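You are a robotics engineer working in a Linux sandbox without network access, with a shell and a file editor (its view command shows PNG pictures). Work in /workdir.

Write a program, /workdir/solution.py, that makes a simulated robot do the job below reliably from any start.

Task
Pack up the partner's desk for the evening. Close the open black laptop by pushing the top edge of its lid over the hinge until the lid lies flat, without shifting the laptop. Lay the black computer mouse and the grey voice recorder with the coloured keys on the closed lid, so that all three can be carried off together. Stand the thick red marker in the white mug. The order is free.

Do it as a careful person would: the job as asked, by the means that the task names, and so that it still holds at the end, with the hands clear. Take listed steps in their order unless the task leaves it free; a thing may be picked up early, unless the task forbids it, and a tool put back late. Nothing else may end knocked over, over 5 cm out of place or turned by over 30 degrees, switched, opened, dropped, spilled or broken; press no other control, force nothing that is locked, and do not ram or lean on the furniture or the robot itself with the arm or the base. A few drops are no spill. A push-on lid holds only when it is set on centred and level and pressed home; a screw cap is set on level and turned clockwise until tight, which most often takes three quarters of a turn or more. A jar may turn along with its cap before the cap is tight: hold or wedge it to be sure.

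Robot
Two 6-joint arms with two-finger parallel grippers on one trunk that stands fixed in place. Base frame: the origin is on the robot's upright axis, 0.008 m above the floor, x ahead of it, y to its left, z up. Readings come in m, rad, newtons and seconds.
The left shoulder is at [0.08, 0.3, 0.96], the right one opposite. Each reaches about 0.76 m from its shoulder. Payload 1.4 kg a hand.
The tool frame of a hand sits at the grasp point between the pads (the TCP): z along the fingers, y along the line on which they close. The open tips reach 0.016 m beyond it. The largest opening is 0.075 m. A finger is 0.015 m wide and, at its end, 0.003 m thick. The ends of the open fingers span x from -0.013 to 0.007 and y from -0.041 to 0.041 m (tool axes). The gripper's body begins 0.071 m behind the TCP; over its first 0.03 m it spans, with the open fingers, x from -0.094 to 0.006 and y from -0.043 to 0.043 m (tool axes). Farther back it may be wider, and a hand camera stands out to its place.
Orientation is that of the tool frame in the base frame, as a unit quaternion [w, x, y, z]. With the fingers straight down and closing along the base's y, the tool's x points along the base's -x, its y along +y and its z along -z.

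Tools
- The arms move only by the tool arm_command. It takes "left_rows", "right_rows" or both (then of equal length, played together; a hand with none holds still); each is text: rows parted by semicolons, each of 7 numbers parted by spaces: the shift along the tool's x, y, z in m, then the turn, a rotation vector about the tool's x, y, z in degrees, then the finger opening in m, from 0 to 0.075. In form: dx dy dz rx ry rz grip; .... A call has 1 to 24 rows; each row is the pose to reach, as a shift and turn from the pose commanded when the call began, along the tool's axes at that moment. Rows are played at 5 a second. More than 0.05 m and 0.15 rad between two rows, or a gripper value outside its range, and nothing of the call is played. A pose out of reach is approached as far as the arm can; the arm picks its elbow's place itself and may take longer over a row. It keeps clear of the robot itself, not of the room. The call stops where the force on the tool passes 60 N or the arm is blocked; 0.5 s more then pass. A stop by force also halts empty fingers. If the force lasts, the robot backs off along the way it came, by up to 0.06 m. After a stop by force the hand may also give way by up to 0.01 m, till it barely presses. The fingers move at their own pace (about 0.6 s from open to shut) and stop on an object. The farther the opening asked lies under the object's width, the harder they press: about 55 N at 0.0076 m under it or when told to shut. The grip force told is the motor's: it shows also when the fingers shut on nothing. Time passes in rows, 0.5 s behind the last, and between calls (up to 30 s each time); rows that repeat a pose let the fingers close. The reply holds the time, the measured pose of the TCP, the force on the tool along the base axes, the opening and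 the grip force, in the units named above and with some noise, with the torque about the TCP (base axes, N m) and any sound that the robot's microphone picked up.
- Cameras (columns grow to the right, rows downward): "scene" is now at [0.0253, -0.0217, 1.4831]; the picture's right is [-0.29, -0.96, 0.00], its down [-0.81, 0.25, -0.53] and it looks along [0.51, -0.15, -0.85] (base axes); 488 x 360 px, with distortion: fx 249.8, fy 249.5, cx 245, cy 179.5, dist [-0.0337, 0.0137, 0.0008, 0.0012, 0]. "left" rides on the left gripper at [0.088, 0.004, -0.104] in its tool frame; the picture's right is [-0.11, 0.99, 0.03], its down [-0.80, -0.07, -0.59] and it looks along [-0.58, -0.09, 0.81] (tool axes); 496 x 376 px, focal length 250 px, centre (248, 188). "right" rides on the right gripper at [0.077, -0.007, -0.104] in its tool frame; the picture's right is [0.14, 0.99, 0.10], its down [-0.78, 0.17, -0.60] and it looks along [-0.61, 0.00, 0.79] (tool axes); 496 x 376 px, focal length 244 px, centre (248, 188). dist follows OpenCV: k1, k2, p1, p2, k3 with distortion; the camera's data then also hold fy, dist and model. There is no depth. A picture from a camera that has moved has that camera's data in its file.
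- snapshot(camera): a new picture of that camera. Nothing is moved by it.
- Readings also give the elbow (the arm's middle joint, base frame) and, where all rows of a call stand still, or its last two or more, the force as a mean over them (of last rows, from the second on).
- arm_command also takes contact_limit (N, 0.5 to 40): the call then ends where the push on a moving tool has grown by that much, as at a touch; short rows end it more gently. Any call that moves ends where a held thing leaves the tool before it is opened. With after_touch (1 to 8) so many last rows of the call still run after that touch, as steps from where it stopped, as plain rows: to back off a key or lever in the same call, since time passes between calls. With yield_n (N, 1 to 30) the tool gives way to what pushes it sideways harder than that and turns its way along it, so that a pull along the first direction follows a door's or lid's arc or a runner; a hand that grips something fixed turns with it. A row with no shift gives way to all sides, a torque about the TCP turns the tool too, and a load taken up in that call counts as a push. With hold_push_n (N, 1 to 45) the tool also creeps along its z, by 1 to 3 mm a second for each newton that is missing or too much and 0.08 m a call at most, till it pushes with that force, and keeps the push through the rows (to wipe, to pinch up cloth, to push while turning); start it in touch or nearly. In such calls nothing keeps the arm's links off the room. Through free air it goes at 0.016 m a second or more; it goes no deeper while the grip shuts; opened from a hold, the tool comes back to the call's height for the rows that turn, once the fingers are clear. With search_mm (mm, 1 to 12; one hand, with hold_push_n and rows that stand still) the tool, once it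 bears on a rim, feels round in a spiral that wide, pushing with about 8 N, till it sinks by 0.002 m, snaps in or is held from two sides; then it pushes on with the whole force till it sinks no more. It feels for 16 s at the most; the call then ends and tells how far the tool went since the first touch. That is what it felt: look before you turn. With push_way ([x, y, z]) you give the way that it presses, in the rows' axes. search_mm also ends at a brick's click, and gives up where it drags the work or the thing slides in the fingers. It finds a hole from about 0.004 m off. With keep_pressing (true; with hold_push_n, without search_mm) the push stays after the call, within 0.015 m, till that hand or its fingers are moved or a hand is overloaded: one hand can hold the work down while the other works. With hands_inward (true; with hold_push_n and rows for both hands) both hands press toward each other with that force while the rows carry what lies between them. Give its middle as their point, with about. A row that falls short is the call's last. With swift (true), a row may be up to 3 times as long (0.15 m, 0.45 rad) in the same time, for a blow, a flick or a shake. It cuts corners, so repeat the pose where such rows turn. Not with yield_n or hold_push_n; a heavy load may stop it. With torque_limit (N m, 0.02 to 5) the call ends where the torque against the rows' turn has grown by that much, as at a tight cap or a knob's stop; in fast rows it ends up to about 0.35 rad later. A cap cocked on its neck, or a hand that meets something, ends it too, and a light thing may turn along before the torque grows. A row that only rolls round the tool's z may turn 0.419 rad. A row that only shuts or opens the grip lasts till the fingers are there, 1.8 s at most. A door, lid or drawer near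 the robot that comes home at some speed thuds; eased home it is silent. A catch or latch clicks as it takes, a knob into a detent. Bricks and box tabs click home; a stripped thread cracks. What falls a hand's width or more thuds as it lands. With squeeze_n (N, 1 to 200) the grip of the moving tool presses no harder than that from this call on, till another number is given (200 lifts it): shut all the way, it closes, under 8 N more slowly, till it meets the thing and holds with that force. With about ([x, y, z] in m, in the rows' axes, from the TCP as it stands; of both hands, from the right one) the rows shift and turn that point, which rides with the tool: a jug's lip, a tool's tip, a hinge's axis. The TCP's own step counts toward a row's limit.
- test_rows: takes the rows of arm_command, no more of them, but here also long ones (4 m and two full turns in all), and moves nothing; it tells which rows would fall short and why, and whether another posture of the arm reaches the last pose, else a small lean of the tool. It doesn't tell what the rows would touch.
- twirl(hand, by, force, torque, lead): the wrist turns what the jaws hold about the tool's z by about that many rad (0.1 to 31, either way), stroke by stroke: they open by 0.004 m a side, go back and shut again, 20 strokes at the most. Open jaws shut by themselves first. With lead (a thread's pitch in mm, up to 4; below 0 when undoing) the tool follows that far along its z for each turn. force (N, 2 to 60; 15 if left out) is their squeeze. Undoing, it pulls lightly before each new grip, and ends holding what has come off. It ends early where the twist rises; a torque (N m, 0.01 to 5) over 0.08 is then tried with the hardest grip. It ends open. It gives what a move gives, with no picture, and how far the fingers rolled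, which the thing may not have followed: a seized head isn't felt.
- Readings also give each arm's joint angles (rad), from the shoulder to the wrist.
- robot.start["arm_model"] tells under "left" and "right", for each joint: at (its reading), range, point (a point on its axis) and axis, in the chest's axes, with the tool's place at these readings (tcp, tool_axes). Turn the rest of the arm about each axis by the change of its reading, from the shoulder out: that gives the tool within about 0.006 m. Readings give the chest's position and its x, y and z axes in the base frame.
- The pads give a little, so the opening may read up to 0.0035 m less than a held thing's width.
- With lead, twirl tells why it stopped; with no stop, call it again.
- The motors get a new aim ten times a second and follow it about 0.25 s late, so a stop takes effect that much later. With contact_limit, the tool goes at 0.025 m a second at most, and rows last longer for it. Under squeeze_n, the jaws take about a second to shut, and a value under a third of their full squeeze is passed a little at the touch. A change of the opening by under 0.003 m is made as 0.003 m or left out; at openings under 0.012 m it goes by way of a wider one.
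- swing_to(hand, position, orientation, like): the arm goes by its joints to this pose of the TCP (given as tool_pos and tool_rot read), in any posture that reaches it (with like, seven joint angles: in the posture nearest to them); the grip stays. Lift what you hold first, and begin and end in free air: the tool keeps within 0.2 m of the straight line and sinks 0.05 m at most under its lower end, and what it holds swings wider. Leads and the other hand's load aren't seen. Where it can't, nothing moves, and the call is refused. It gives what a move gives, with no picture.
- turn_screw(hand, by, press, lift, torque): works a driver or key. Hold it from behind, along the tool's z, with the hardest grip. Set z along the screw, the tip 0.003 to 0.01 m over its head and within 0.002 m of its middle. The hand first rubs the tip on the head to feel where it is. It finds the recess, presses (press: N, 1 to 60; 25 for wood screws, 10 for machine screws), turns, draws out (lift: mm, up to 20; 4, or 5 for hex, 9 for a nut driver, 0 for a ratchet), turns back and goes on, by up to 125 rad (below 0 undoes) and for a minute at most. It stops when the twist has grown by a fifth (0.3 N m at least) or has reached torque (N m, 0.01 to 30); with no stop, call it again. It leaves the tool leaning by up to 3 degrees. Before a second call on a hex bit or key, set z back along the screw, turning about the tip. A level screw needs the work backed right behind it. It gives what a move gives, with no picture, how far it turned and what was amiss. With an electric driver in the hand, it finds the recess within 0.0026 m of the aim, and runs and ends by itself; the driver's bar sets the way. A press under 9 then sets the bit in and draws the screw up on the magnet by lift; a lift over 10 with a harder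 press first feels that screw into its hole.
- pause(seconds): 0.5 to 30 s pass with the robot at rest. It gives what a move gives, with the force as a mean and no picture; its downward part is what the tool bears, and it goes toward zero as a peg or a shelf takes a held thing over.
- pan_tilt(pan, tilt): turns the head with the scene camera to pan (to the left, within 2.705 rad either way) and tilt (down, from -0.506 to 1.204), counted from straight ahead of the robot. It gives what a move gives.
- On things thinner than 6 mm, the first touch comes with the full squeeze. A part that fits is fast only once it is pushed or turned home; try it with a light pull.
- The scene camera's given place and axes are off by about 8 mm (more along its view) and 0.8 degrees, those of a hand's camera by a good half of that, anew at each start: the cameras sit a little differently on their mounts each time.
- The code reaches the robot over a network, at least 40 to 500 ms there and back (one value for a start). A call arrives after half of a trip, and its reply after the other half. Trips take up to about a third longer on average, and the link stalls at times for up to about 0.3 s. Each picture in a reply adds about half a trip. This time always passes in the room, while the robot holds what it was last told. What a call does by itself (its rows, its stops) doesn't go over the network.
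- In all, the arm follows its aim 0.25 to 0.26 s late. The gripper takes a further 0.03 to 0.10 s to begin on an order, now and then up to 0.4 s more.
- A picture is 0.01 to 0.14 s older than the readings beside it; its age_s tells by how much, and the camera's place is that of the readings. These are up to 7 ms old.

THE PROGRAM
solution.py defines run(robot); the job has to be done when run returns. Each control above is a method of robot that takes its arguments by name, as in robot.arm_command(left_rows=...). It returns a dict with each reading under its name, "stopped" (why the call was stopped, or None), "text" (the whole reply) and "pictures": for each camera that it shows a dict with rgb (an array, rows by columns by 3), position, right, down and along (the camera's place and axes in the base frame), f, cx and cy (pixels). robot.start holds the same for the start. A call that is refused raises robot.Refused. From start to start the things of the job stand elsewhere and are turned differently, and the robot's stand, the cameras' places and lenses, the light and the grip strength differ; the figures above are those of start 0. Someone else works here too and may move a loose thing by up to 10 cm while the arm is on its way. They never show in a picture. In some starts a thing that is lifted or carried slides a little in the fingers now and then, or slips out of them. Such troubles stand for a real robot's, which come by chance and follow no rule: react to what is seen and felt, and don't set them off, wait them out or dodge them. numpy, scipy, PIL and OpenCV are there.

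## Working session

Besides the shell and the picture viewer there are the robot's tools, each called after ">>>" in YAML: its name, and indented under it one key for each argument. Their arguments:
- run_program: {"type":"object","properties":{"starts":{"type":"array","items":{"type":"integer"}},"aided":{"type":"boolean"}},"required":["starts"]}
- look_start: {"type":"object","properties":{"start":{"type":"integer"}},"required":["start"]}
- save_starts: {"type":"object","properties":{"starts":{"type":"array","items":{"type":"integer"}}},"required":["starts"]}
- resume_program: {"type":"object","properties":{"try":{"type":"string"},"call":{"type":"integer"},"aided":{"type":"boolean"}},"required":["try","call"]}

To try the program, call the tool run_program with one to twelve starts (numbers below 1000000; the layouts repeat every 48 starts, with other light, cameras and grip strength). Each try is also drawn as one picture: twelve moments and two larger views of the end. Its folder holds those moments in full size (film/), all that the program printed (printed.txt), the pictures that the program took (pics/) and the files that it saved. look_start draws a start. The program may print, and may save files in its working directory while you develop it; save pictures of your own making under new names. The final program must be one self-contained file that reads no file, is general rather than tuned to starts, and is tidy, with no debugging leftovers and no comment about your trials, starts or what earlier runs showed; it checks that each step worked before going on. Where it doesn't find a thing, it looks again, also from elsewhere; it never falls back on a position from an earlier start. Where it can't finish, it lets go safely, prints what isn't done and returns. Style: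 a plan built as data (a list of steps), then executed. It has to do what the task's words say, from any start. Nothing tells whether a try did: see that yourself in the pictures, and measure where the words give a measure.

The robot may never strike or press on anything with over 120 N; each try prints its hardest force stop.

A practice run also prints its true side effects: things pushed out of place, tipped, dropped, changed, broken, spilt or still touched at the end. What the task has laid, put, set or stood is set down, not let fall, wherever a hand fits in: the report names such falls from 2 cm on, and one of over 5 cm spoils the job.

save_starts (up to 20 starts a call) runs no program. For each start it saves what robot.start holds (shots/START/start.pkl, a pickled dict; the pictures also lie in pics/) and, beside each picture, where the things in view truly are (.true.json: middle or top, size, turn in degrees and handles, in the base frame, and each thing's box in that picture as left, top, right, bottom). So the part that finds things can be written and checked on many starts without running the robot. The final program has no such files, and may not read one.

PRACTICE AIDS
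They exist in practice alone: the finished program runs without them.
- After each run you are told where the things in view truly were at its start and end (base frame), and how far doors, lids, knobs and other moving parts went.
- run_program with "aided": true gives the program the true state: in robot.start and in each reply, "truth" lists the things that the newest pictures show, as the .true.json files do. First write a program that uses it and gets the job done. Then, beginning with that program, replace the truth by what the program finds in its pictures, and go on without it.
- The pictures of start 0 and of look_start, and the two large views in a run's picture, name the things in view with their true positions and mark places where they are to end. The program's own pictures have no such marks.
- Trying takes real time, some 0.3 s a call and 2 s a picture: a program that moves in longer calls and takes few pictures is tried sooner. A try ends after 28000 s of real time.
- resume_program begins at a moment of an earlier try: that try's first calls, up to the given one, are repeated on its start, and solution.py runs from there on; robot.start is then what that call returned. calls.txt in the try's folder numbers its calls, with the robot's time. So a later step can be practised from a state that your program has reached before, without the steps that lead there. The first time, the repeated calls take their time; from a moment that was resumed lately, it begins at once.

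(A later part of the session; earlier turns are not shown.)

>>> run_program:
  starts: [52,53,64,80,63,81,51,56,48,74]
  aided: true

```text
start 52: the program ran to its end; ended at 454 s after 322 calls; force stops 0; side effects: none; picture: runs/040_start52/film.png
truly, at the start (base frame, m): partner laptop lid middle [0.682, -0.181, 0.898], turned to 101.5 degrees (shut 0.0, open 105.0); computer mouse middle [0.642, 0.173, 0.776], turned 101.0 degrees; partner laptop middle [0.536, -0.175, 0.766], turned -92.0 degrees; voice recorder middle [0.458, 0.126, 0.769], turned 97.0 degrees; marker middle [0.517, 0.249, 0.767], turned -71.0 degrees; mug middle [0.624, 0.305, 0.806], turned 178.0 degrees; partner laptop print key middle [0.574, -0.326, 0.772], slid to -0.0 (shut 0.0, open 0.002); voice recorder record key middle [0.462, 0.127, 0.782], slid to -0.0 (shut 0.0, open 0.002); voice recorder stop key middle [0.483, 0.13, 0.782], slid to -0.0 (shut 0.0, open 0.002); voice recorder play key middle [0.505, 0.132, 0.782], slid to -0.0 (shut 0.0, open 0.002); partner laptop power key middle [0.628, -0.328, 0.772], slid to -0.0 (shut 0.0, open 0.002)
truly, at the end (base frame, m): partner laptop lid middle [0.535, -0.175, 0.78], turned to -0.0 degrees (shut 0.0, open 105.0); computer mouse middle [0.527, -0.211, 0.8], turned 73.0 degrees; partner laptop middle [0.536, -0.175, 0.766], turned -92.0 degrees; voice recorder middle [0.56, -0.091, 0.794], turned 88.0 degrees; marker middle [0.631, 0.294, 0.834], turned 134.0 degrees; mug middle [0.625, 0.305, 0.806], turned 178.0 degrees
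truly, parts that move: partner laptop lid turns from 0 (shut) to 105 (open) degrees: 101.5 at the start, -0 to 102.1 on the way, -0 at the end; partner laptop print key slides from 0 (shut) to 2 (open) mm: -0 at the start, -0 to -0 on the way, -0 at the end; voice recorder record key slides from 0 (shut) to 2 (open) mm: -0 at the start, -0 to -0 on the way, -0 at the end; voice recorder stop key slides from 0 (shut) to 2 (open) mm: -0 at the start, -0 to -0 on the way, -0 at the end; voice recorder play key slides from 0 (shut) to 2 (open) mm: -0 at the start, -0 to -0 on the way, -0 at the end; partner laptop power key slides from 0 (shut) to 2 (open) mm: -0 at the start, -0 to -0 on the way, -0 at the end
Setback: stopped in row 1 (left hand): the held thing left the tool; the commanded pose is now the measured one
The desk is packed up.

start 53: the program ran to its end; ended at 392 s after 274 calls; force stops 0; side effects: none; picture: runs/040_start53/film.png
truly, at the start (base frame, m): partner laptop lid middle [0.597, -0.277, 0.893], turned to 102.3 degrees (shut 0.0, open 105.0); computer mouse middle [0.67, 0.046, 0.771], turned 107.0 degrees; partner laptop middle [0.457, -0.231, 0.761], turned -108.0 degrees; voice recorder middle [0.478, 0.068, 0.765], turned 14.0 degrees; marker middle [0.557, 0.281, 0.763], turned 158.0 degrees; mug middle [0.667, 0.185, 0.801], turned -84.0 degrees; partner laptop print key middle [0.452, -0.387, 0.768], slid to -0.0 (shut 0.0, open 0.002); partner laptop power key middle [0.503, -0.403, 0.768], slid to -0.0 (shut 0.0, open 0.002); voice recorder record key middle [0.479, 0.065, 0.778], slid to -0.0 (shut 0.0, open 0.002); voice recorder stop key middle [0.484, 0.043, 0.778], slid to -0.0 (shut 0.0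, open 0.002); voice recorder play key middle [0.49, 0.022, 0.778], slid to -0.0 (shut 0.0, open 0.002)
truly, at the end (base frame, m): partner laptop lid middle [0.456, -0.231, 0.775], turned to -0.0 degrees (shut 0.0, open 105.0); computer mouse middle [0.447, -0.283, 0.796], turned 40.0 degrees; partner laptop middle [0.457, -0.231, 0.761], turned -108.0 degrees; voice recorder middle [0.485, -0.157, 0.789], turned 42.0 degrees; marker middle [0.655, 0.22, 0.828], turned 149.0 degrees; mug middle [0.667, 0.185, 0.801], turned -84.0 degrees; voice recorder stop key middle [0.502, -0.176, 0.802], slid to -0.0 (shut 0.0, open 0.002); voice recorder play key middle [0.517, -0.193, 0.802], slid to -0.0 (shut 0.0, open 0.002); voice recorder record key middle [0.488, -0.16, 0.802], slid to -0.0 (shut 0.0, open 0.002)
truly, parts that move: partner laptop lid turns from 0 (shut) to 105 (open) degrees: 102.3 at the start, -0 to 102.3 on the way, -0 at the end; partner laptop print key slides from 0 (shut) to 2 (open) mm: -0 at the start, -0 to -0 on the way, -0 at the end; partner laptop power key slides from 0 (shut) to 2 (open) mm: -0 at the start, -0 to -0 on the way, -0 at the end; voice recorder record key slides from 0 (shut) to 2 (open) mm: -0 at the start, -0 to -0 on the way, -0 at the end; voice recorder stop key slides from 0 (shut) to 2 (open) mm: -0 at the start, -0 to -0 on the way, -0 at the end; voice recorder play key slides from 0 (shut) to 2 (open) mm: -0 at the start, -0 to -0 on the way, -0 at the end
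The desk is packed up.

start 64: the program ran to its end; ended at 473 s after 335 calls; force stops 0; side effects: none; picture: runs/040_start64/film.png
truly, at the start (base frame, m): partner laptop lid middle [0.669, -0.204, 0.881], turned to 105.0 degrees (shut 0.0, open 105.0); computer mouse middle [0.607, 0.12, 0.762], turned 174.0 degrees; partner laptop middle [0.517, -0.194, 0.751], turned -94.0 degrees; voice recorder middle [0.425, 0.215, 0.755], turned -172.0 degrees; marker middle [0.396, 0.359, 0.753], turned -28.0 degrees; mug middle [0.546, 0.306, 0.791], turned 110.0 degrees; voice recorder play key middle [0.418, 0.262, 0.767], slid to -0.0 (shut 0.0, open 0.002); voice recorder stop key middle [0.421, 0.24, 0.767], slid to -0.0 (shut 0.0, open 0.002); voice recorder record key middle [0.424, 0.219, 0.767], slid to -0.0 (shut 0.0, open 0.002); partner laptop print key middle [0.55, -0.346, 0.758], slid to -0.0 (shut 0.0, open 0.002); partner laptop power key middle [0.603, -0.35, 0.758], slid to -0.0 (shut 0.0, open 0.002); court diary middle [0.825, 0.208, 0.784], turned -72.0 degrees; summons sheet middle [0.761, 0.52, 0.744], its own corners [[0.599, 0.602, 0.744], [0.63, 0.394, 0.744], [0.924, 0.439, 0.744], [0.892, 0.646, 0.744]], 100% lying open
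truly, at the end (base frame, m): partner laptop lid middle [0.516, -0.194, 0.765], turned to -0.0 degrees (shut 0.0, open 105.0); computer mouse middle [0.516, -0.245, 0.786], turned 59.0 degrees; partner laptop middle [0.517, -0.194, 0.751], turned -94.0 degrees; voice recorder middle [0.531, -0.114, 0.779], turned -124.0 degrees; marker middle [0.557, 0.277, 0.813], turned 119.0 degrees; mug middle [0.548, 0.304, 0.791], turned 110.0 degrees
truly, parts that move: partner laptop lid turns from 0 (shut) to 105 (open) degrees: 105 at the start, -0 to 105 on the way, -0 at the end; voice recorder play key slides from 0 (shut) to 2 (open) mm: -0 at the start, -0 to -0 on the way, -0 at the end; voice recorder stop key slides from 0 (shut) to 2 (open) mm: -0 at the start, -0 to -0 on the way, -0 at the end; voice recorder record key slides from 0 (shut) to 2 (open) mm: -0 at the start, -0 to -0 on the way, -0 at the end; partner laptop print key slides from 0 (shut) to 2 (open) mm: -0 at the start, -0 to -0 on the way, -0 at the end; partner laptop power key slides from 0 (shut) to 2 (open) mm: -0 at the start, -0 to -0 on the way, -0 at the end
Setback: the left arm did not get to where it was sent
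The desk is packed up.

start 80: the program ran to its end; ended at 455 s after 358 calls; force stops 0; side effects: none; picture: runs/040_start80/film.png
truly, at the start (base frame, m): partner laptop lid middle [0.592, -0.272, 0.88], turned to 103.9 degrees (shut 0.0, open 105.0); computer mouse middle [0.571, 0.053, 0.761], turned -48.0 degrees; partner laptop middle [0.442, -0.279, 0.75], turned -88.0 degrees; voice recorder middle [0.366, -0.021, 0.753], turned 93.0 degrees; marker middle [0.4, 0.294, 0.751], turned 43.0 degrees; mug middle [0.561, 0.211, 0.79], turned 146.0 degrees; partner laptop print key middle [0.491, -0.426, 0.756], slid to -0.0 (shut 0.0, open 0.002); partner laptop power key middle [0.545, -0.424, 0.756], slid to -0.0 (shut 0.0, open 0.002); voice recorder stop key middle [0.392, -0.02, 0.766], slid to -0.0 (shut 0.0, open 0.002); voice recorder record key middle [0.37, -0.021, 0.766], slid to -0.0 (shut 0.0, open 0.002); voice recorder play key middle [0.414, -0.019, 0.766], slid to -0.0 (shut 0.0, open 0.002); summons sheet middle [0.731, 0.425, 0.742], its own corners [[0.57, 0.51, 0.743], [0.597, 0.302, 0.743], [0.891, 0.339, 0.743], [0.865, 0.548, 0.742]], 100% lying open; costs sheet middle [0.782, -0.226, 0.743], its own corners [[0.825, -0.146, 0.742], [0.721, -0.159, 0.742], [0.74, -0.306, 0.742], [0.844, -0.293, 0.742]], 100% lying open
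truly, at the end (base frame, m): partner laptop lid middle [0.441, -0.279, 0.764], turned to -0.0 degrees (shut 0.0, open 105.0); computer mouse middle [0.454, -0.337, 0.785], turned -135.0 degrees; partner laptop middle [0.442, -0.279, 0.75], turned -88.0 degrees; voice recorder middle [0.442, -0.177, 0.778], turned 96.0 degrees; marker middle [0.577, 0.215, 0.813], turned 52.0 degrees; mug middle [0.562, 0.211, 0.79], turned 146.0 degrees; voice recorder record key middle [0.446, -0.177, 0.79], slid to -0.0 (shut 0.0, open 0.002); voice recorder stop key middle [0.467, -0.174, 0.79], slid to -0.0 (shut 0.0, open 0.002); voice recorder play key middle [0.489, -0.172, 0.79], slid to -0.0 (shut 0.0, open 0.002)
truly, parts that move: partner laptop lid turns from 0 (shut) to 105 (open) degrees: 103.9 at the start, -0 to 104 on the way, -0 at the end; partner laptop print key slides from 0 (shut) to 2 (open) mm: -0 at the start, -0 to -0 on the way, -0 at the end; partner laptop power key slides from 0 (shut) to 2 (open) mm: -0 at the start, -0 to -0 on the way, -0 at the end; voice recorder stop key slides from 0 (shut) to 2 (open) mm: -0 at the start, -0 to -0 on the way, -0 at the end; voice recorder record key slides from 0 (shut) to 2 (open) mm: -0 at the start, -0 to -0 on the way, -0 at the end; voice recorder play key slides from 0 (shut) to 2 (open) mm: -0 at the start, -0 to -0 on the way, -0 at the end
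Setback: the right arm did not get to where it was sent
The desk is packed up.

start 63: the program ran to its end; ended at 696 s after 584 calls; force stops 0; side effects: none; picture: runs/040_start63/film.png
truly, at the start (base frame, m): partner laptop lid middle [0.519, -0.221, 0.892], turned to 101.0 degrees (shut 0.0, open 105.0); computer mouse middle [0.679, 0.148, 0.771], turned -156.0 degrees; partner laptop middle [0.656, -0.173, 0.76], turned 109.0 degrees; voice recorder middle [0.589, 0.135, 0.763], turned -8.0 degrees; marker middle [0.519, 0.171, 0.761], turned -86.0 degrees; mug middle [0.644, 0.323, 0.8], turned 28.0 degrees; partner laptop power key middle [0.515, -0.064, 0.767], slid to -0.0 (shut 0.0, open 0.002); voice recorder stop key middle [0.586, 0.109, 0.776], slid to -0.0 (shut 0.0, open 0.002); voice recorder play key middle [0.583, 0.087, 0.776], slid to -0.0 (shut 0.0, open 0.002); partner laptop print key middle [0.566, -0.047, 0.767], slid to -0.0 (shut 0.0, open 0.002)
truly, at the end (base frame, m): partner laptop lid middle [0.657, -0.173, 0.776], turned to 1.2 degrees (shut 0.0, open 105.0); computer mouse middle [0.692, -0.247, 0.798], turned -73.0 degrees; partner laptop middle [0.656, -0.173, 0.76], turned 109.0 degrees; voice recorder middle [0.642, -0.081, 0.791], turned 109.0 degrees; marker middle [0.612, 0.305, 0.828], turned 140.0 degrees; mug middle [0.644, 0.324, 0.8], turned 28.0 degrees
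truly, parts that move: partner laptop lid turns from 0 (shut) to 105 (open) degrees: 101 at the start, 1.2 to 101 on the way, 1.2 at the end; partner laptop power key slides from 0 (shut) to 2 (open) mm: -0 at the start, -0 to -0 on the way, -0 at the end; voice recorder stop key slides from 0 (shut) to 2 (open) mm: -0 at the start, -0 to -0 on the way, -0 at the end; voice recorder play key slides from 0 (shut) to 2 (open) mm: -0 at the start, -0 to -0 on the way, -0 at the end; partner laptop print key slides from 0 (shut) to 2 (open) mm: -0 at the start, -0 to -0 on the way, -0 at the end; voice recorder record key slides from 0 (shut) to 2 (open) mm: -0 at the start, -0 to -0 on the way, -0 at the end
The desk is packed up.

start 81: the program ran to its end; ended at 367 s after 298 calls; force stops 0; side effects: none; picture: runs/040_start81/film.png
truly, at the start (base frame, m): partner laptop lid middle [0.479, -0.266, 0.889], turned to 105.0 degrees (shut 0.0, open 105.0); computer mouse middle [0.724, 0.098, 0.772], turned 130.0 degrees; partner laptop middle [0.628, -0.235, 0.759], turned 102.0 degrees; voice recorder middle [0.549, 0.128, 0.763], turned -90.0 degrees; marker middle [0.532, 0.271, 0.761], turned -36.0 degrees; mug middle [0.735, 0.224, 0.799], turned -107.0 degrees; voice recorder play key middle [0.501, 0.128, 0.775], slid to -0.0 (shut 0.0, open 0.002); voice recorder stop key middle [0.523, 0.128, 0.775], slid to -0.0 (shut 0.0, open 0.002); voice recorder record key middle [0.545, 0.128, 0.775], slid to -0.0 (shut 0.0, open 0.002); partner laptop print key middle [0.555, -0.097, 0.766], slid to -0.0 (shut 0.0, open 0.002)
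truly, at the end (base frame, m): partner laptop lid middle [0.633, -0.233, 0.773], turned to -0.0 degrees (shut 0.0, open 105.0); computer mouse middle [0.626, -0.189, 0.796], turned 132.0 degrees; partner laptop middle [0.632, -0.233, 0.759], turned 101.0 degrees; voice recorder middle [0.662, -0.308, 0.787], turned -71.0 degrees; marker middle [0.752, 0.245, 0.821], turned 9.0 degrees; mug middle [0.737, 0.224, 0.799], turned -107.0 degrees; voice recorder play key middle [0.617, -0.324, 0.8], slid to -0.0 (shut 0.0, open 0.002)
truly, parts that move: partner laptop lid turns from 0 (shut) to 105 (open) degrees: 105 at the start, -0 to 105 on the way, -0 at the end; voice recorder play key slides from 0 (shut) to 2 (open) mm: -0 at the start, -0 to -0 on the way, -0 at the end; voice recorder stop key slides from 0 (shut) to 2 (open) mm: -0 at the start, -0 to -0 on the way, -0 at the end; voice recorder record key slides from 0 (shut) to 2 (open) mm: -0 at the start, -0 to -0 on the way, -0 at the end; partner laptop print key slides from 0 (shut) to 2 (open) mm: -0 at the start, -0 to -0 on the way, -0 at the end
The desk is packed up.

start 51: the program ran to its end; ended at 340 s after 271 calls; force stops 0; side effects: none; picture: runs/040_start51/film.png
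truly, at the start (base frame, m): partner laptop lid middle [0.609, -0.326, 0.885], turned to 105.0 degrees (shut 0.0, open 105.0); computer mouse middle [0.611, -0.034, 0.768], turned -83.0 degrees; partner laptop middle [0.458, -0.305, 0.755], turned -98.0 degrees; voice recorder middle [0.435, 0.058, 0.758], turned 133.0 degrees; marker middle [0.436, 0.341, 0.756], turned -87.0 degrees; mug middle [0.625, 0.204, 0.795], turned 63.0 degrees; partner laptop print key middle [0.48, -0.459, 0.762], slid to -0.0 (shut 0.0, open 0.002); partner laptop power key middle [0.533, -0.466, 0.762], slid to -0.0 (shut 0.0, open 0.002); voice recorder play key middle [0.47, 0.091, 0.771], slid to -0.0 (shut 0.0, open 0.002); voice recorder stop key middle [0.454, 0.076, 0.771], slid to -0.0 (shut 0.0, open 0.002); voice recorder record key middle [0.438, 0.06, 0.771], slid to -0.0 (shut 0.0, open 0.002); summons sheet middle [0.792, 0.442, 0.748], its own corners [[0.634, 0.533, 0.748], [0.654, 0.324, 0.748], [0.95, 0.351, 0.748], [0.93, 0.56, 0.748]], 100% lying open
truly, at the end (base frame, m): partner laptop lid middle [0.457, -0.305, 0.769], turned to -0.0 degrees (shut 0.0, open 105.0); computer mouse middle [0.455, -0.357, 0.792], turned -137.0 degrees; partner laptop middle [0.458, -0.305, 0.755], turned -98.0 degrees; voice recorder middle [0.462, -0.209, 0.783], turned 82.0 degrees; marker middle [0.622, 0.198, 0.817], turned -98.0 degrees; mug middle [0.625, 0.204, 0.795], turned 63.0 degrees; voice recorder record key middle [0.466, -0.209, 0.796], slid to -0.0 (shut 0.0, open 0.002); voice recorder stop key middle [0.487, -0.212, 0.796], slid to -0.0 (shut 0.0, open 0.002)
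truly, parts that move: partner laptop lid turns from 0 (shut) to 105 (open) degrees: 105 at the start, -0 to 105 on the way, -0 at the end; partner laptop print key slides from 0 (shut) to 2 (open) mm: -0 at the start, -0 to -0 on the way, -0 at the end; partner laptop power key slides from 0 (shut) to 2 (open) mm: -0 at the start, -0 to -0 on the way, -0 at the end; voice recorder play key slides from 0 (shut) to 2 (open) mm: -0 at the start, -0 to -0 on the way, -0 at the end; voice recorder stop key slides from 0 (shut) to 2 (open) mm: -0 at the start, -0 to -0 on the way, -0 at the end; voice recorder record key slides from 0 (shut) to 2 (open) mm: -0 at the start, -0 to -0 on the way, -0 at the end
The desk is packed up.

start 56: the program ran to its end; ended at 469 s after 325 calls; force stops 0; side effects: none; picture: runs/040_start56/film.png
truly, at the start (base frame, m): partner laptop lid middle [0.741, -0.101, 0.897], turned to 105.0 degrees (shut 0.0, open 105.0); computer mouse middle [0.625, 0.131, 0.78], turned 71.0 degrees; partner laptop middle [0.589, -0.122, 0.767], turned -82.0 degrees; voice recorder middle [0.452, 0.141, 0.77], turned -100.0 degrees; marker middle [0.422, 0.315, 0.768], turned -117.0 degrees; mug middle [0.593, 0.291, 0.807], turned 78.0 degrees; voice recorder play key middle [0.405, 0.15, 0.783], slid to -0.0 (shut 0.0, open 0.002); voice recorder stop key middle [0.426, 0.146, 0.783], slid to -0.0 (shut 0.0, open 0.002); voice recorder record key middle [0.448, 0.142, 0.783], slid to -0.0 (shut 0.0, open 0.002); partner laptop print key middle [0.654, -0.264, 0.774], slid to -0.0 (shut 0.0, open 0.002); partner laptop power key middle [0.706, -0.256, 0.774], slid to -0.0 (shut 0.0, open 0.002); summons sheet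 middle [0.765, 0.515, 0.76], its own corners [[0.599, 0.591, 0.76], [0.638, 0.384, 0.76], [0.93, 0.44, 0.76], [0.891, 0.646, 0.76]], 100% lying open
truly, at the end (base frame, m): partner laptop lid middle [0.588, -0.122, 0.781], turned to -0.0 degrees (shut 0.0, open 105.0); computer mouse middle [0.599, -0.217, 0.804], turned -80.0 degrees; partner laptop middle [0.589, -0.122, 0.767], turned -82.0 degrees; voice recorder middle [0.574, -0.045, 0.795], turned -113.0 degrees; marker middle [0.579, 0.268, 0.835], turned 46.0 degrees; mug middle [0.598, 0.291, 0.807], turned 79.0 degrees
truly, parts that move: partner laptop lid turns from 0 (shut) to 105 (open) degrees: 105 at the start, -0 to 105 on the way, -0 at the end; voice recorder play key slides from 0 (shut) to 2 (open) mm: -0 at the start, -0 to -0 on the way, -0 at the end; voice recorder stop key slides from 0 (shut) to 2 (open) mm: -0 at the start, -0 to -0 on the way, -0 at the end; voice recorder record key slides from 0 (shut) to 2 (open) mm: -0 at the start, -0 to -0 on the way, -0 at the end; partner laptop print key slides from 0 (shut) to 2 (open) mm: -0 at the start, -0 to -0 on the way, -0 at the end; partner laptop power key slides from 0 (shut) to 2 (open) mm: -0 at the start, -0 to -0 on the way, -0 at the end
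The desk is packed up.

start 48: the program ran to its end; ended at 510 s after 331 calls; force stops 0; side effects: none; picture: runs/040_start48/film.png
truly, at the start (base frame, m): partner laptop lid middle [0.522, -0.343, 0.879], turned to 105.0 degrees (shut 0.0, open 105.0); computer mouse middle [0.7, 0.03, 0.761], turned 54.0 degrees; partner laptop middle [0.535, -0.191, 0.749], turned 175.0 degrees; voice recorder middle [0.553, 0.064, 0.753], turned -77.0 degrees; marker middle [0.496, 0.194, 0.751], turned 28.0 degrees; mug middle [0.648, 0.178, 0.79], turned 171.0 degrees; voice recorder play key middle [0.506, 0.053, 0.766], slid to -0.0 (shut 0.0, open 0.002); voice recorder stop key middle [0.527, 0.059, 0.766], slid to -0.0 (shut 0.0, open 0.002); voice recorder record key middle [0.549, 0.064, 0.766], slid to -0.0 (shut 0.0, open 0.002); partner laptop power key middle [0.379, -0.275, 0.755], slid to -0.0 (shut 0.0, open 0.002); partner laptop print key middle [0.383, -0.222, 0.755], slid to -0.0 (shut 0.0, open 0.002); mobile phone middle [0.54, -0.866, 0.747], turned -90.0 degrees
truly, at the end (base frame, m): partner laptop lid middle [0.535, -0.19, 0.763], turned to -0.0 degrees (shut 0.0, open 105.0); computer mouse middle [0.441, -0.164, 0.784], turned -3.0 degrees; partner laptop middle [0.535, -0.191, 0.749], turned 175.0 degrees; voice recorder middle [0.571, -0.175, 0.777], turned -4.0 degrees; marker middle [0.644, 0.181, 0.819], turned 172.0 degrees; mug middle [0.649, 0.178, 0.79], turned 171.0 degrees
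truly, parts that move: partner laptop lid turns from 0 (shut) to 105 (open) degrees: 105 at the start, -0 to 105 on the way, -0 at the end; voice recorder play key slides from 0 (shut) to 2 (open) mm: -0 at the start, -0 to -0 on the way, -0 at the end; voice recorder stop key slides from 0 (shut) to 2 (open) mm: -0 at the start, -0 to -0 on the way, -0 at the end; voice recorder record key slides from 0 (shut) to 2 (open) mm: -0 at the start, -0 to -0 on the way, -0 at the end; partner laptop power key slides from 0 (shut) to 2 (open) mm: -0 at the start, -0 to -0 on the way, -0 at the end; partner laptop print key slides from 0 (shut) to 2 (open) mm: -0 at the start, -0 to -0 on the way, -0 at the end
Setback: stopped in row 7 (left hand): the held thing left the tool; the commanded pose is now the measured one
The desk is packed up.

start 74: the program ran to its end; ended at 506 s after 310 calls; force stops 0; side effects: none; picture: runs/040_start74/film.png
truly, at the start (base frame, m): partner laptop lid middle [0.643, -0.196, 0.88], turned to 103.4 degrees (shut 0.0, open 105.0); computer mouse middle [0.645, 0.114, 0.762], turned -12.0 degrees; partner laptop middle [0.495, -0.173, 0.749], turned -99.0 degrees; voice recorder middle [0.469, 0.096, 0.752], turned 69.0 degrees; marker middle [0.472, 0.242, 0.75], turned -69.0 degrees; mug middle [0.581, 0.28, 0.789], turned -100.0 degrees; partner laptop print key middle [0.515, -0.328, 0.756], slid to -0.0 (shut 0.0, open 0.002); partner laptop power key middle [0.568, -0.336, 0.756], slid to -0.0 (shut 0.0, open 0.002); voice recorder record key middle [0.473, 0.095, 0.765], slid to -0.0 (shut 0.0, open 0.002); voice recorder stop key middle [0.494, 0.087, 0.765], slid to -0.0 (shut 0.0, open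 0.002); voice recorder play key middle [0.514, 0.079, 0.765], slid to -0.0 (shut 0.0, open 0.002)
truly, at the end (base frame, m): partner laptop lid middle [0.494, -0.173, 0.763], turned to -0.0 degrees (shut 0.0, open 105.0); computer mouse middle [0.496, -0.2, 0.786], turned 61.0 degrees; partner laptop middle [0.495, -0.173, 0.749], turned -99.0 degrees; voice recorder middle [0.517, -0.068, 0.777], turned 81.0 degrees; marker middle [0.582, 0.307, 0.811], turned -68.0 degrees; mug middle [0.584, 0.281, 0.789], turned -100.0 degrees
truly, parts that move: partner laptop lid turns from 0 (shut) to 105 (open) degrees: 103.4 at the start, -0 to 103.4 on the way, -0 at the end; partner laptop print key slides from 0 (shut) to 2 (open) mm: -0 at the start, -0 to -0 on the way, -0 at the end; partner laptop power key slides from 0 (shut) to 2 (open) mm: -0 at the start, -0 to -0 on the way, -0 at the end; voice recorder record key slides from 0 (shut) to 2 (open) mm: -0 at the start, -0 to -0 on the way, -0 at the end; voice recorder stop key slides from 0 (shut) to 2 (open) mm: -0 at the start, -0 to -0 on the way, -0 at the end; voice recorder play key slides from 0 (shut) to 2 (open) mm: -0 at the start, -0 to -0 on the way, -0 at the end
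The desk is packed up.
```

```bash
cd /workdir; ls runs | tail -12; wc -l dev/parts/*; cut -c1-200 runs/040_start63/debug.txt | head -120
```

```text
038_start31
038_start32
040_start48
040_start51
040_start52
040_start53
040_start56
040_start63
040_start64
040_start74
040_start80
040_start81
  150 dev/parts/10_geometry.py
  222 dev/parts/20_arm.py
  151 dev/parts/30_world.py
  360 dev/parts/40_vision.py
  530 dev/parts/50_planning.py
  404 dev/parts/60_steps.py
 1817 total
  # STEP find the laptop
  #    snap 6 scene
  #    cand laptop known 0.0 None
  #    cand laptop 0.5373816
  #    cand recorder 0.19 [0.58 0.14]
  #    cand mug [0.95 0.76]
  #    red in mug 0.0
  #    cand marker 0.61 [0.51 0.17]
  #    cand mouse 0.57 [0.67 0.15]
  #    cand mouse 0.14 [0.81 0.23]
  # survey L(-2,2,-2|2 a101.6/101.0) rec(-7,2,-2|8) mug(-5,4,-2|32) mar(-6,-3,-2|2) mou(-8,2,-2|-0)
  # STEP feel the desk's height
  # touch cost left 2.5893 [0.408 0.38 ] pitch 90
  #    snap 9 left
  # tip left left [0.4 2.1 0. ]
  #    sink [ 0.9 -0.1 21.4] 0
  #    sink [-0.7 -0.2  9.7] 0
  #    sink [-1.1  0.4  3.7] 0
  #    sink [-0.1 -0.1  1.9] 3
  #    sink [-0.2 -0.   1.9] 8
  # desk 0.7519 [0.752, 0.847]
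  #    snap 15 scene
  # tip scene left [-10.1   3.   -0. ]
  # touch cost right 2.5759 [ 0.552 -0.58 ] pitch 66
  #    snap 20 right
  # tip right right [ 4.  -0.4 -0. ]
  #    sink [-0.5 -0.4 20.6] 0
  #    sink [ 0.5  0.1 11.1] 0
  #    sink [ 0.4 -0.  10.3] 4
  #    sink [ 0.5 -0.3 10.3] 9
  #    sink [ 0.7 -0.   9.7] 14
  #    sink [ 0.7 -0.1  9.8] 19
  # desk 0.7573 [0.752, 0.847]
  #    snap 27 scene
  # tip scene right None
  #    snap 31 scene
  #    cand laptop known 0.5366094 102.1399
  #    cand recorder 0.16 [0.59 0.13]
  #    cand mug [0.94 0.59]
  #    red in mug 0.0
  #    cand marker 0.61 [0.52 0.16]
  #    cand mouse 0.6 [0.68 0.15]
  #    cand mouse 0.12 [0.82 0.23]
  #    cand mouse 0.1 [0.45 0.64]
  # survey L(6,-2,3|2 a102.1/101.0) rec(3,-2,3|-2) mug(-1,-2,3|32) mar(0,-7,3|2) mou(3,-1,3|-9)
  # STEP shut the laptop
  # plan right 1.184 [16.49 54.14  0.  ]
  #    held [-5.  2. -9.] [ 0.4 -0.3 -6.5]
  # miss -0.0006
  #    held [ -6.   4. -14.] [ -0.5   0.3 -13.4]
  #    lid 102 [ 4. -1.] [-7.  0. -3.] 1 101.0
  #    lid 102 [ 1. -4.] [-7.  0. -6.] 2 101.0
  #    held [ -6.   4. -14.] [ -0.3   0.2 -15.2]
  #    lid 102 [ 1. -6.] [-11.   0.  -9.] 3 100.9
  #    held [ -6.   4. -15.] [ -0.2   0.1 -15.5]
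  #    lid 102 [ 0. -8.] [-15.   0. -11.] 4 100.9
  #    held [ -6.   4. -15.] [ -0.2   0.1 -15.4]
  #    lid 102 [-1. -8.] [-19.   0. -14.] 5 100.8
  #    held [ -6.   4. -15.] [ -0.3   0.1 -15.3]
  #    lid 97 [-1. -8.] [-20.  -1. -14.] 0 95.9
  #    lid 85 [ -5. -10.] [-18.  -1. -11.] 0 84.8
  #    held [ -6.   4. -15.] [ -0.3   0.2 -15.4]
  #    lid 80 [ -9. -12.] [-13.   1. -11.] 0 78.9
  #    lid 78 [ -4. -12.] [-15.   1. -14.] 0 77.7
  #    lid 76 [ -5. -12.] [-17.   0. -13.] 0 74.8
  #    lid 71 [ -8. -14.] [-15.   1. -12.] 0 72.1
  #    lid 70 [ -1. -14.] [ -8.   0. -13.] 0 69.7
  #    lid 70 [ 4. -8.] [-11.   0. -14.] 1 69.2
  #    lid 68 [ 3. -9.] [ -9.  -0. -14.] 0 67.5
  #    lid 68 [ -2. -10.] [ -7.  -0. -14.] 1 67.0
  #    lid 68 [-6. -9.] [ -9.  -0. -16.] 2 66.4
  #    held [ -6.   4. -15.] [ -0.2   0.1 -15.5]
  #    lid 68 [ -8. -10.] [-10.   0. -18.] 3 66.1
  #    lid 68 [-10. -10.] [-11.  -0. -20.] 0 65.1
  #    lid 68 [-13. -10.] [ -9.   0. -20.] 1 64.8
  #    held [ -6.   4. -15.] [ -0.3   0.2 -15.4]
  #    lid 68 [-13. -10.] [-11.  -0. -22.] 0 63.8
  #    lid 68 [-16. -11.] [ -6.   0. -23.] 1 63.1
  #    lid 67 [-14. -10.] [-10.   0. -25.] 0 61.5
  #    held [ -6.   4. -15.] [ -0.3   0.2 -15.4]
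  #    lid 66 [-18. -11.] [ -3.   0. -26.] 0 58.6
  #    lid 66 [-20. -11.] [ -0.   0. -26.] 0 56.0
  #    lid 54 [-21. -11.] [  1.  -0. -26.] 0 52.1
  #    snap 121 scene
  #    cand laptop known 0.683036 52.1473
  #    cand recorder 0.19 [0.59 0.13]
  #    cand mug [0.95 0.61]
  #    red in mug 0.0
  #    cand marker 0.61 [0.52 0.16]
  #    cand mouse 0.55 [0.68 0.15]
  #    cand mouse 0.09 [0.45 0.64]
  #    cand mouse 0.1 [0.82 0.21]
  # survey L(5,-2,3|2 a52.1/52.0) rec(-1,-2,3|11) mug(0,-1,3|-8) mar(0,-7,3|1) mou(-2,-2,3|3)
  # STEP shut the laptop
  # plan right 0.6653 None
  # miss 0.0028
  #    lid 52 [-3. -3.] [-1.  0. -2.] 1 52.0
  #    lid 52 [-4. -6.] [-2.  0. -5.] 2 52.0
  #    lid 52 [-4. -7.] [-3.  0. -7.] 3 52.0
  #    lid 52 [-6. -8.] [-3.  0. -9.] 4 51.9
  #    lid 52 [-6. -8.] [ -4.   0. -11.] 5 51.9
  #    lid 52 [-7. -8.] [ -5.   0. -13.] 6 51.9
  #    lid 52 [-8. -8.] [ -6.   1. -16.] 7 51.8
  #    lid 51 [-8. -8.] [ -7.   0. -18.] 8 51.7
  #    lid 51 [-9. -8.] [ -9.   0. -19.] 0 50.9
  #    lid 50 [-10.  -8.] [-10.   0. -20.] 0 49.7
  #    lid 47 [-11.  -9.] [-10.   0. -21.] 0 47.7
  #    lid 44 [-14.  -9.] [ -8.   0. -21.] 0 44.7
  #    lid 41 [-13.  -9.] [ -7.   0. -21.] 0 41.2
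  #    lid 37 [-14.  -9.] [ -5.   0. -21.] 0 37.3
  #    lid 33 [-14.  -9.] [ -3.   0. -21.] 0 32.5
  #    lid 27 [-14.  -9.] [ -2.   0. -21.] 0 27.0
  #    lid 22 [-15.  -9.] [ -0.   0. -21.] 0 22.7
  #    lid 18 [-15.  -9.] [  1.   0. -21.] 0 18.1
  #    lid 13 [-16.  -9.] [  1.   0. -21.] 0 12.9
  #    lid 7 [-16.  -8.] [  2.   0. -19.] 0 6.6
  #    lid 2 [-15.  -7.] [  2.   0. -19.] 0 4.2
  #    lid 1 [-15.  -6.] [  3.   0. -19.] 0 1.8
  #    lid 0 [-13.  -5.] [  3.   1. -20.] 1 1.6
  #    lid 0 [-14.  -5.] [  3.   1. -20.] 2 1.5
```

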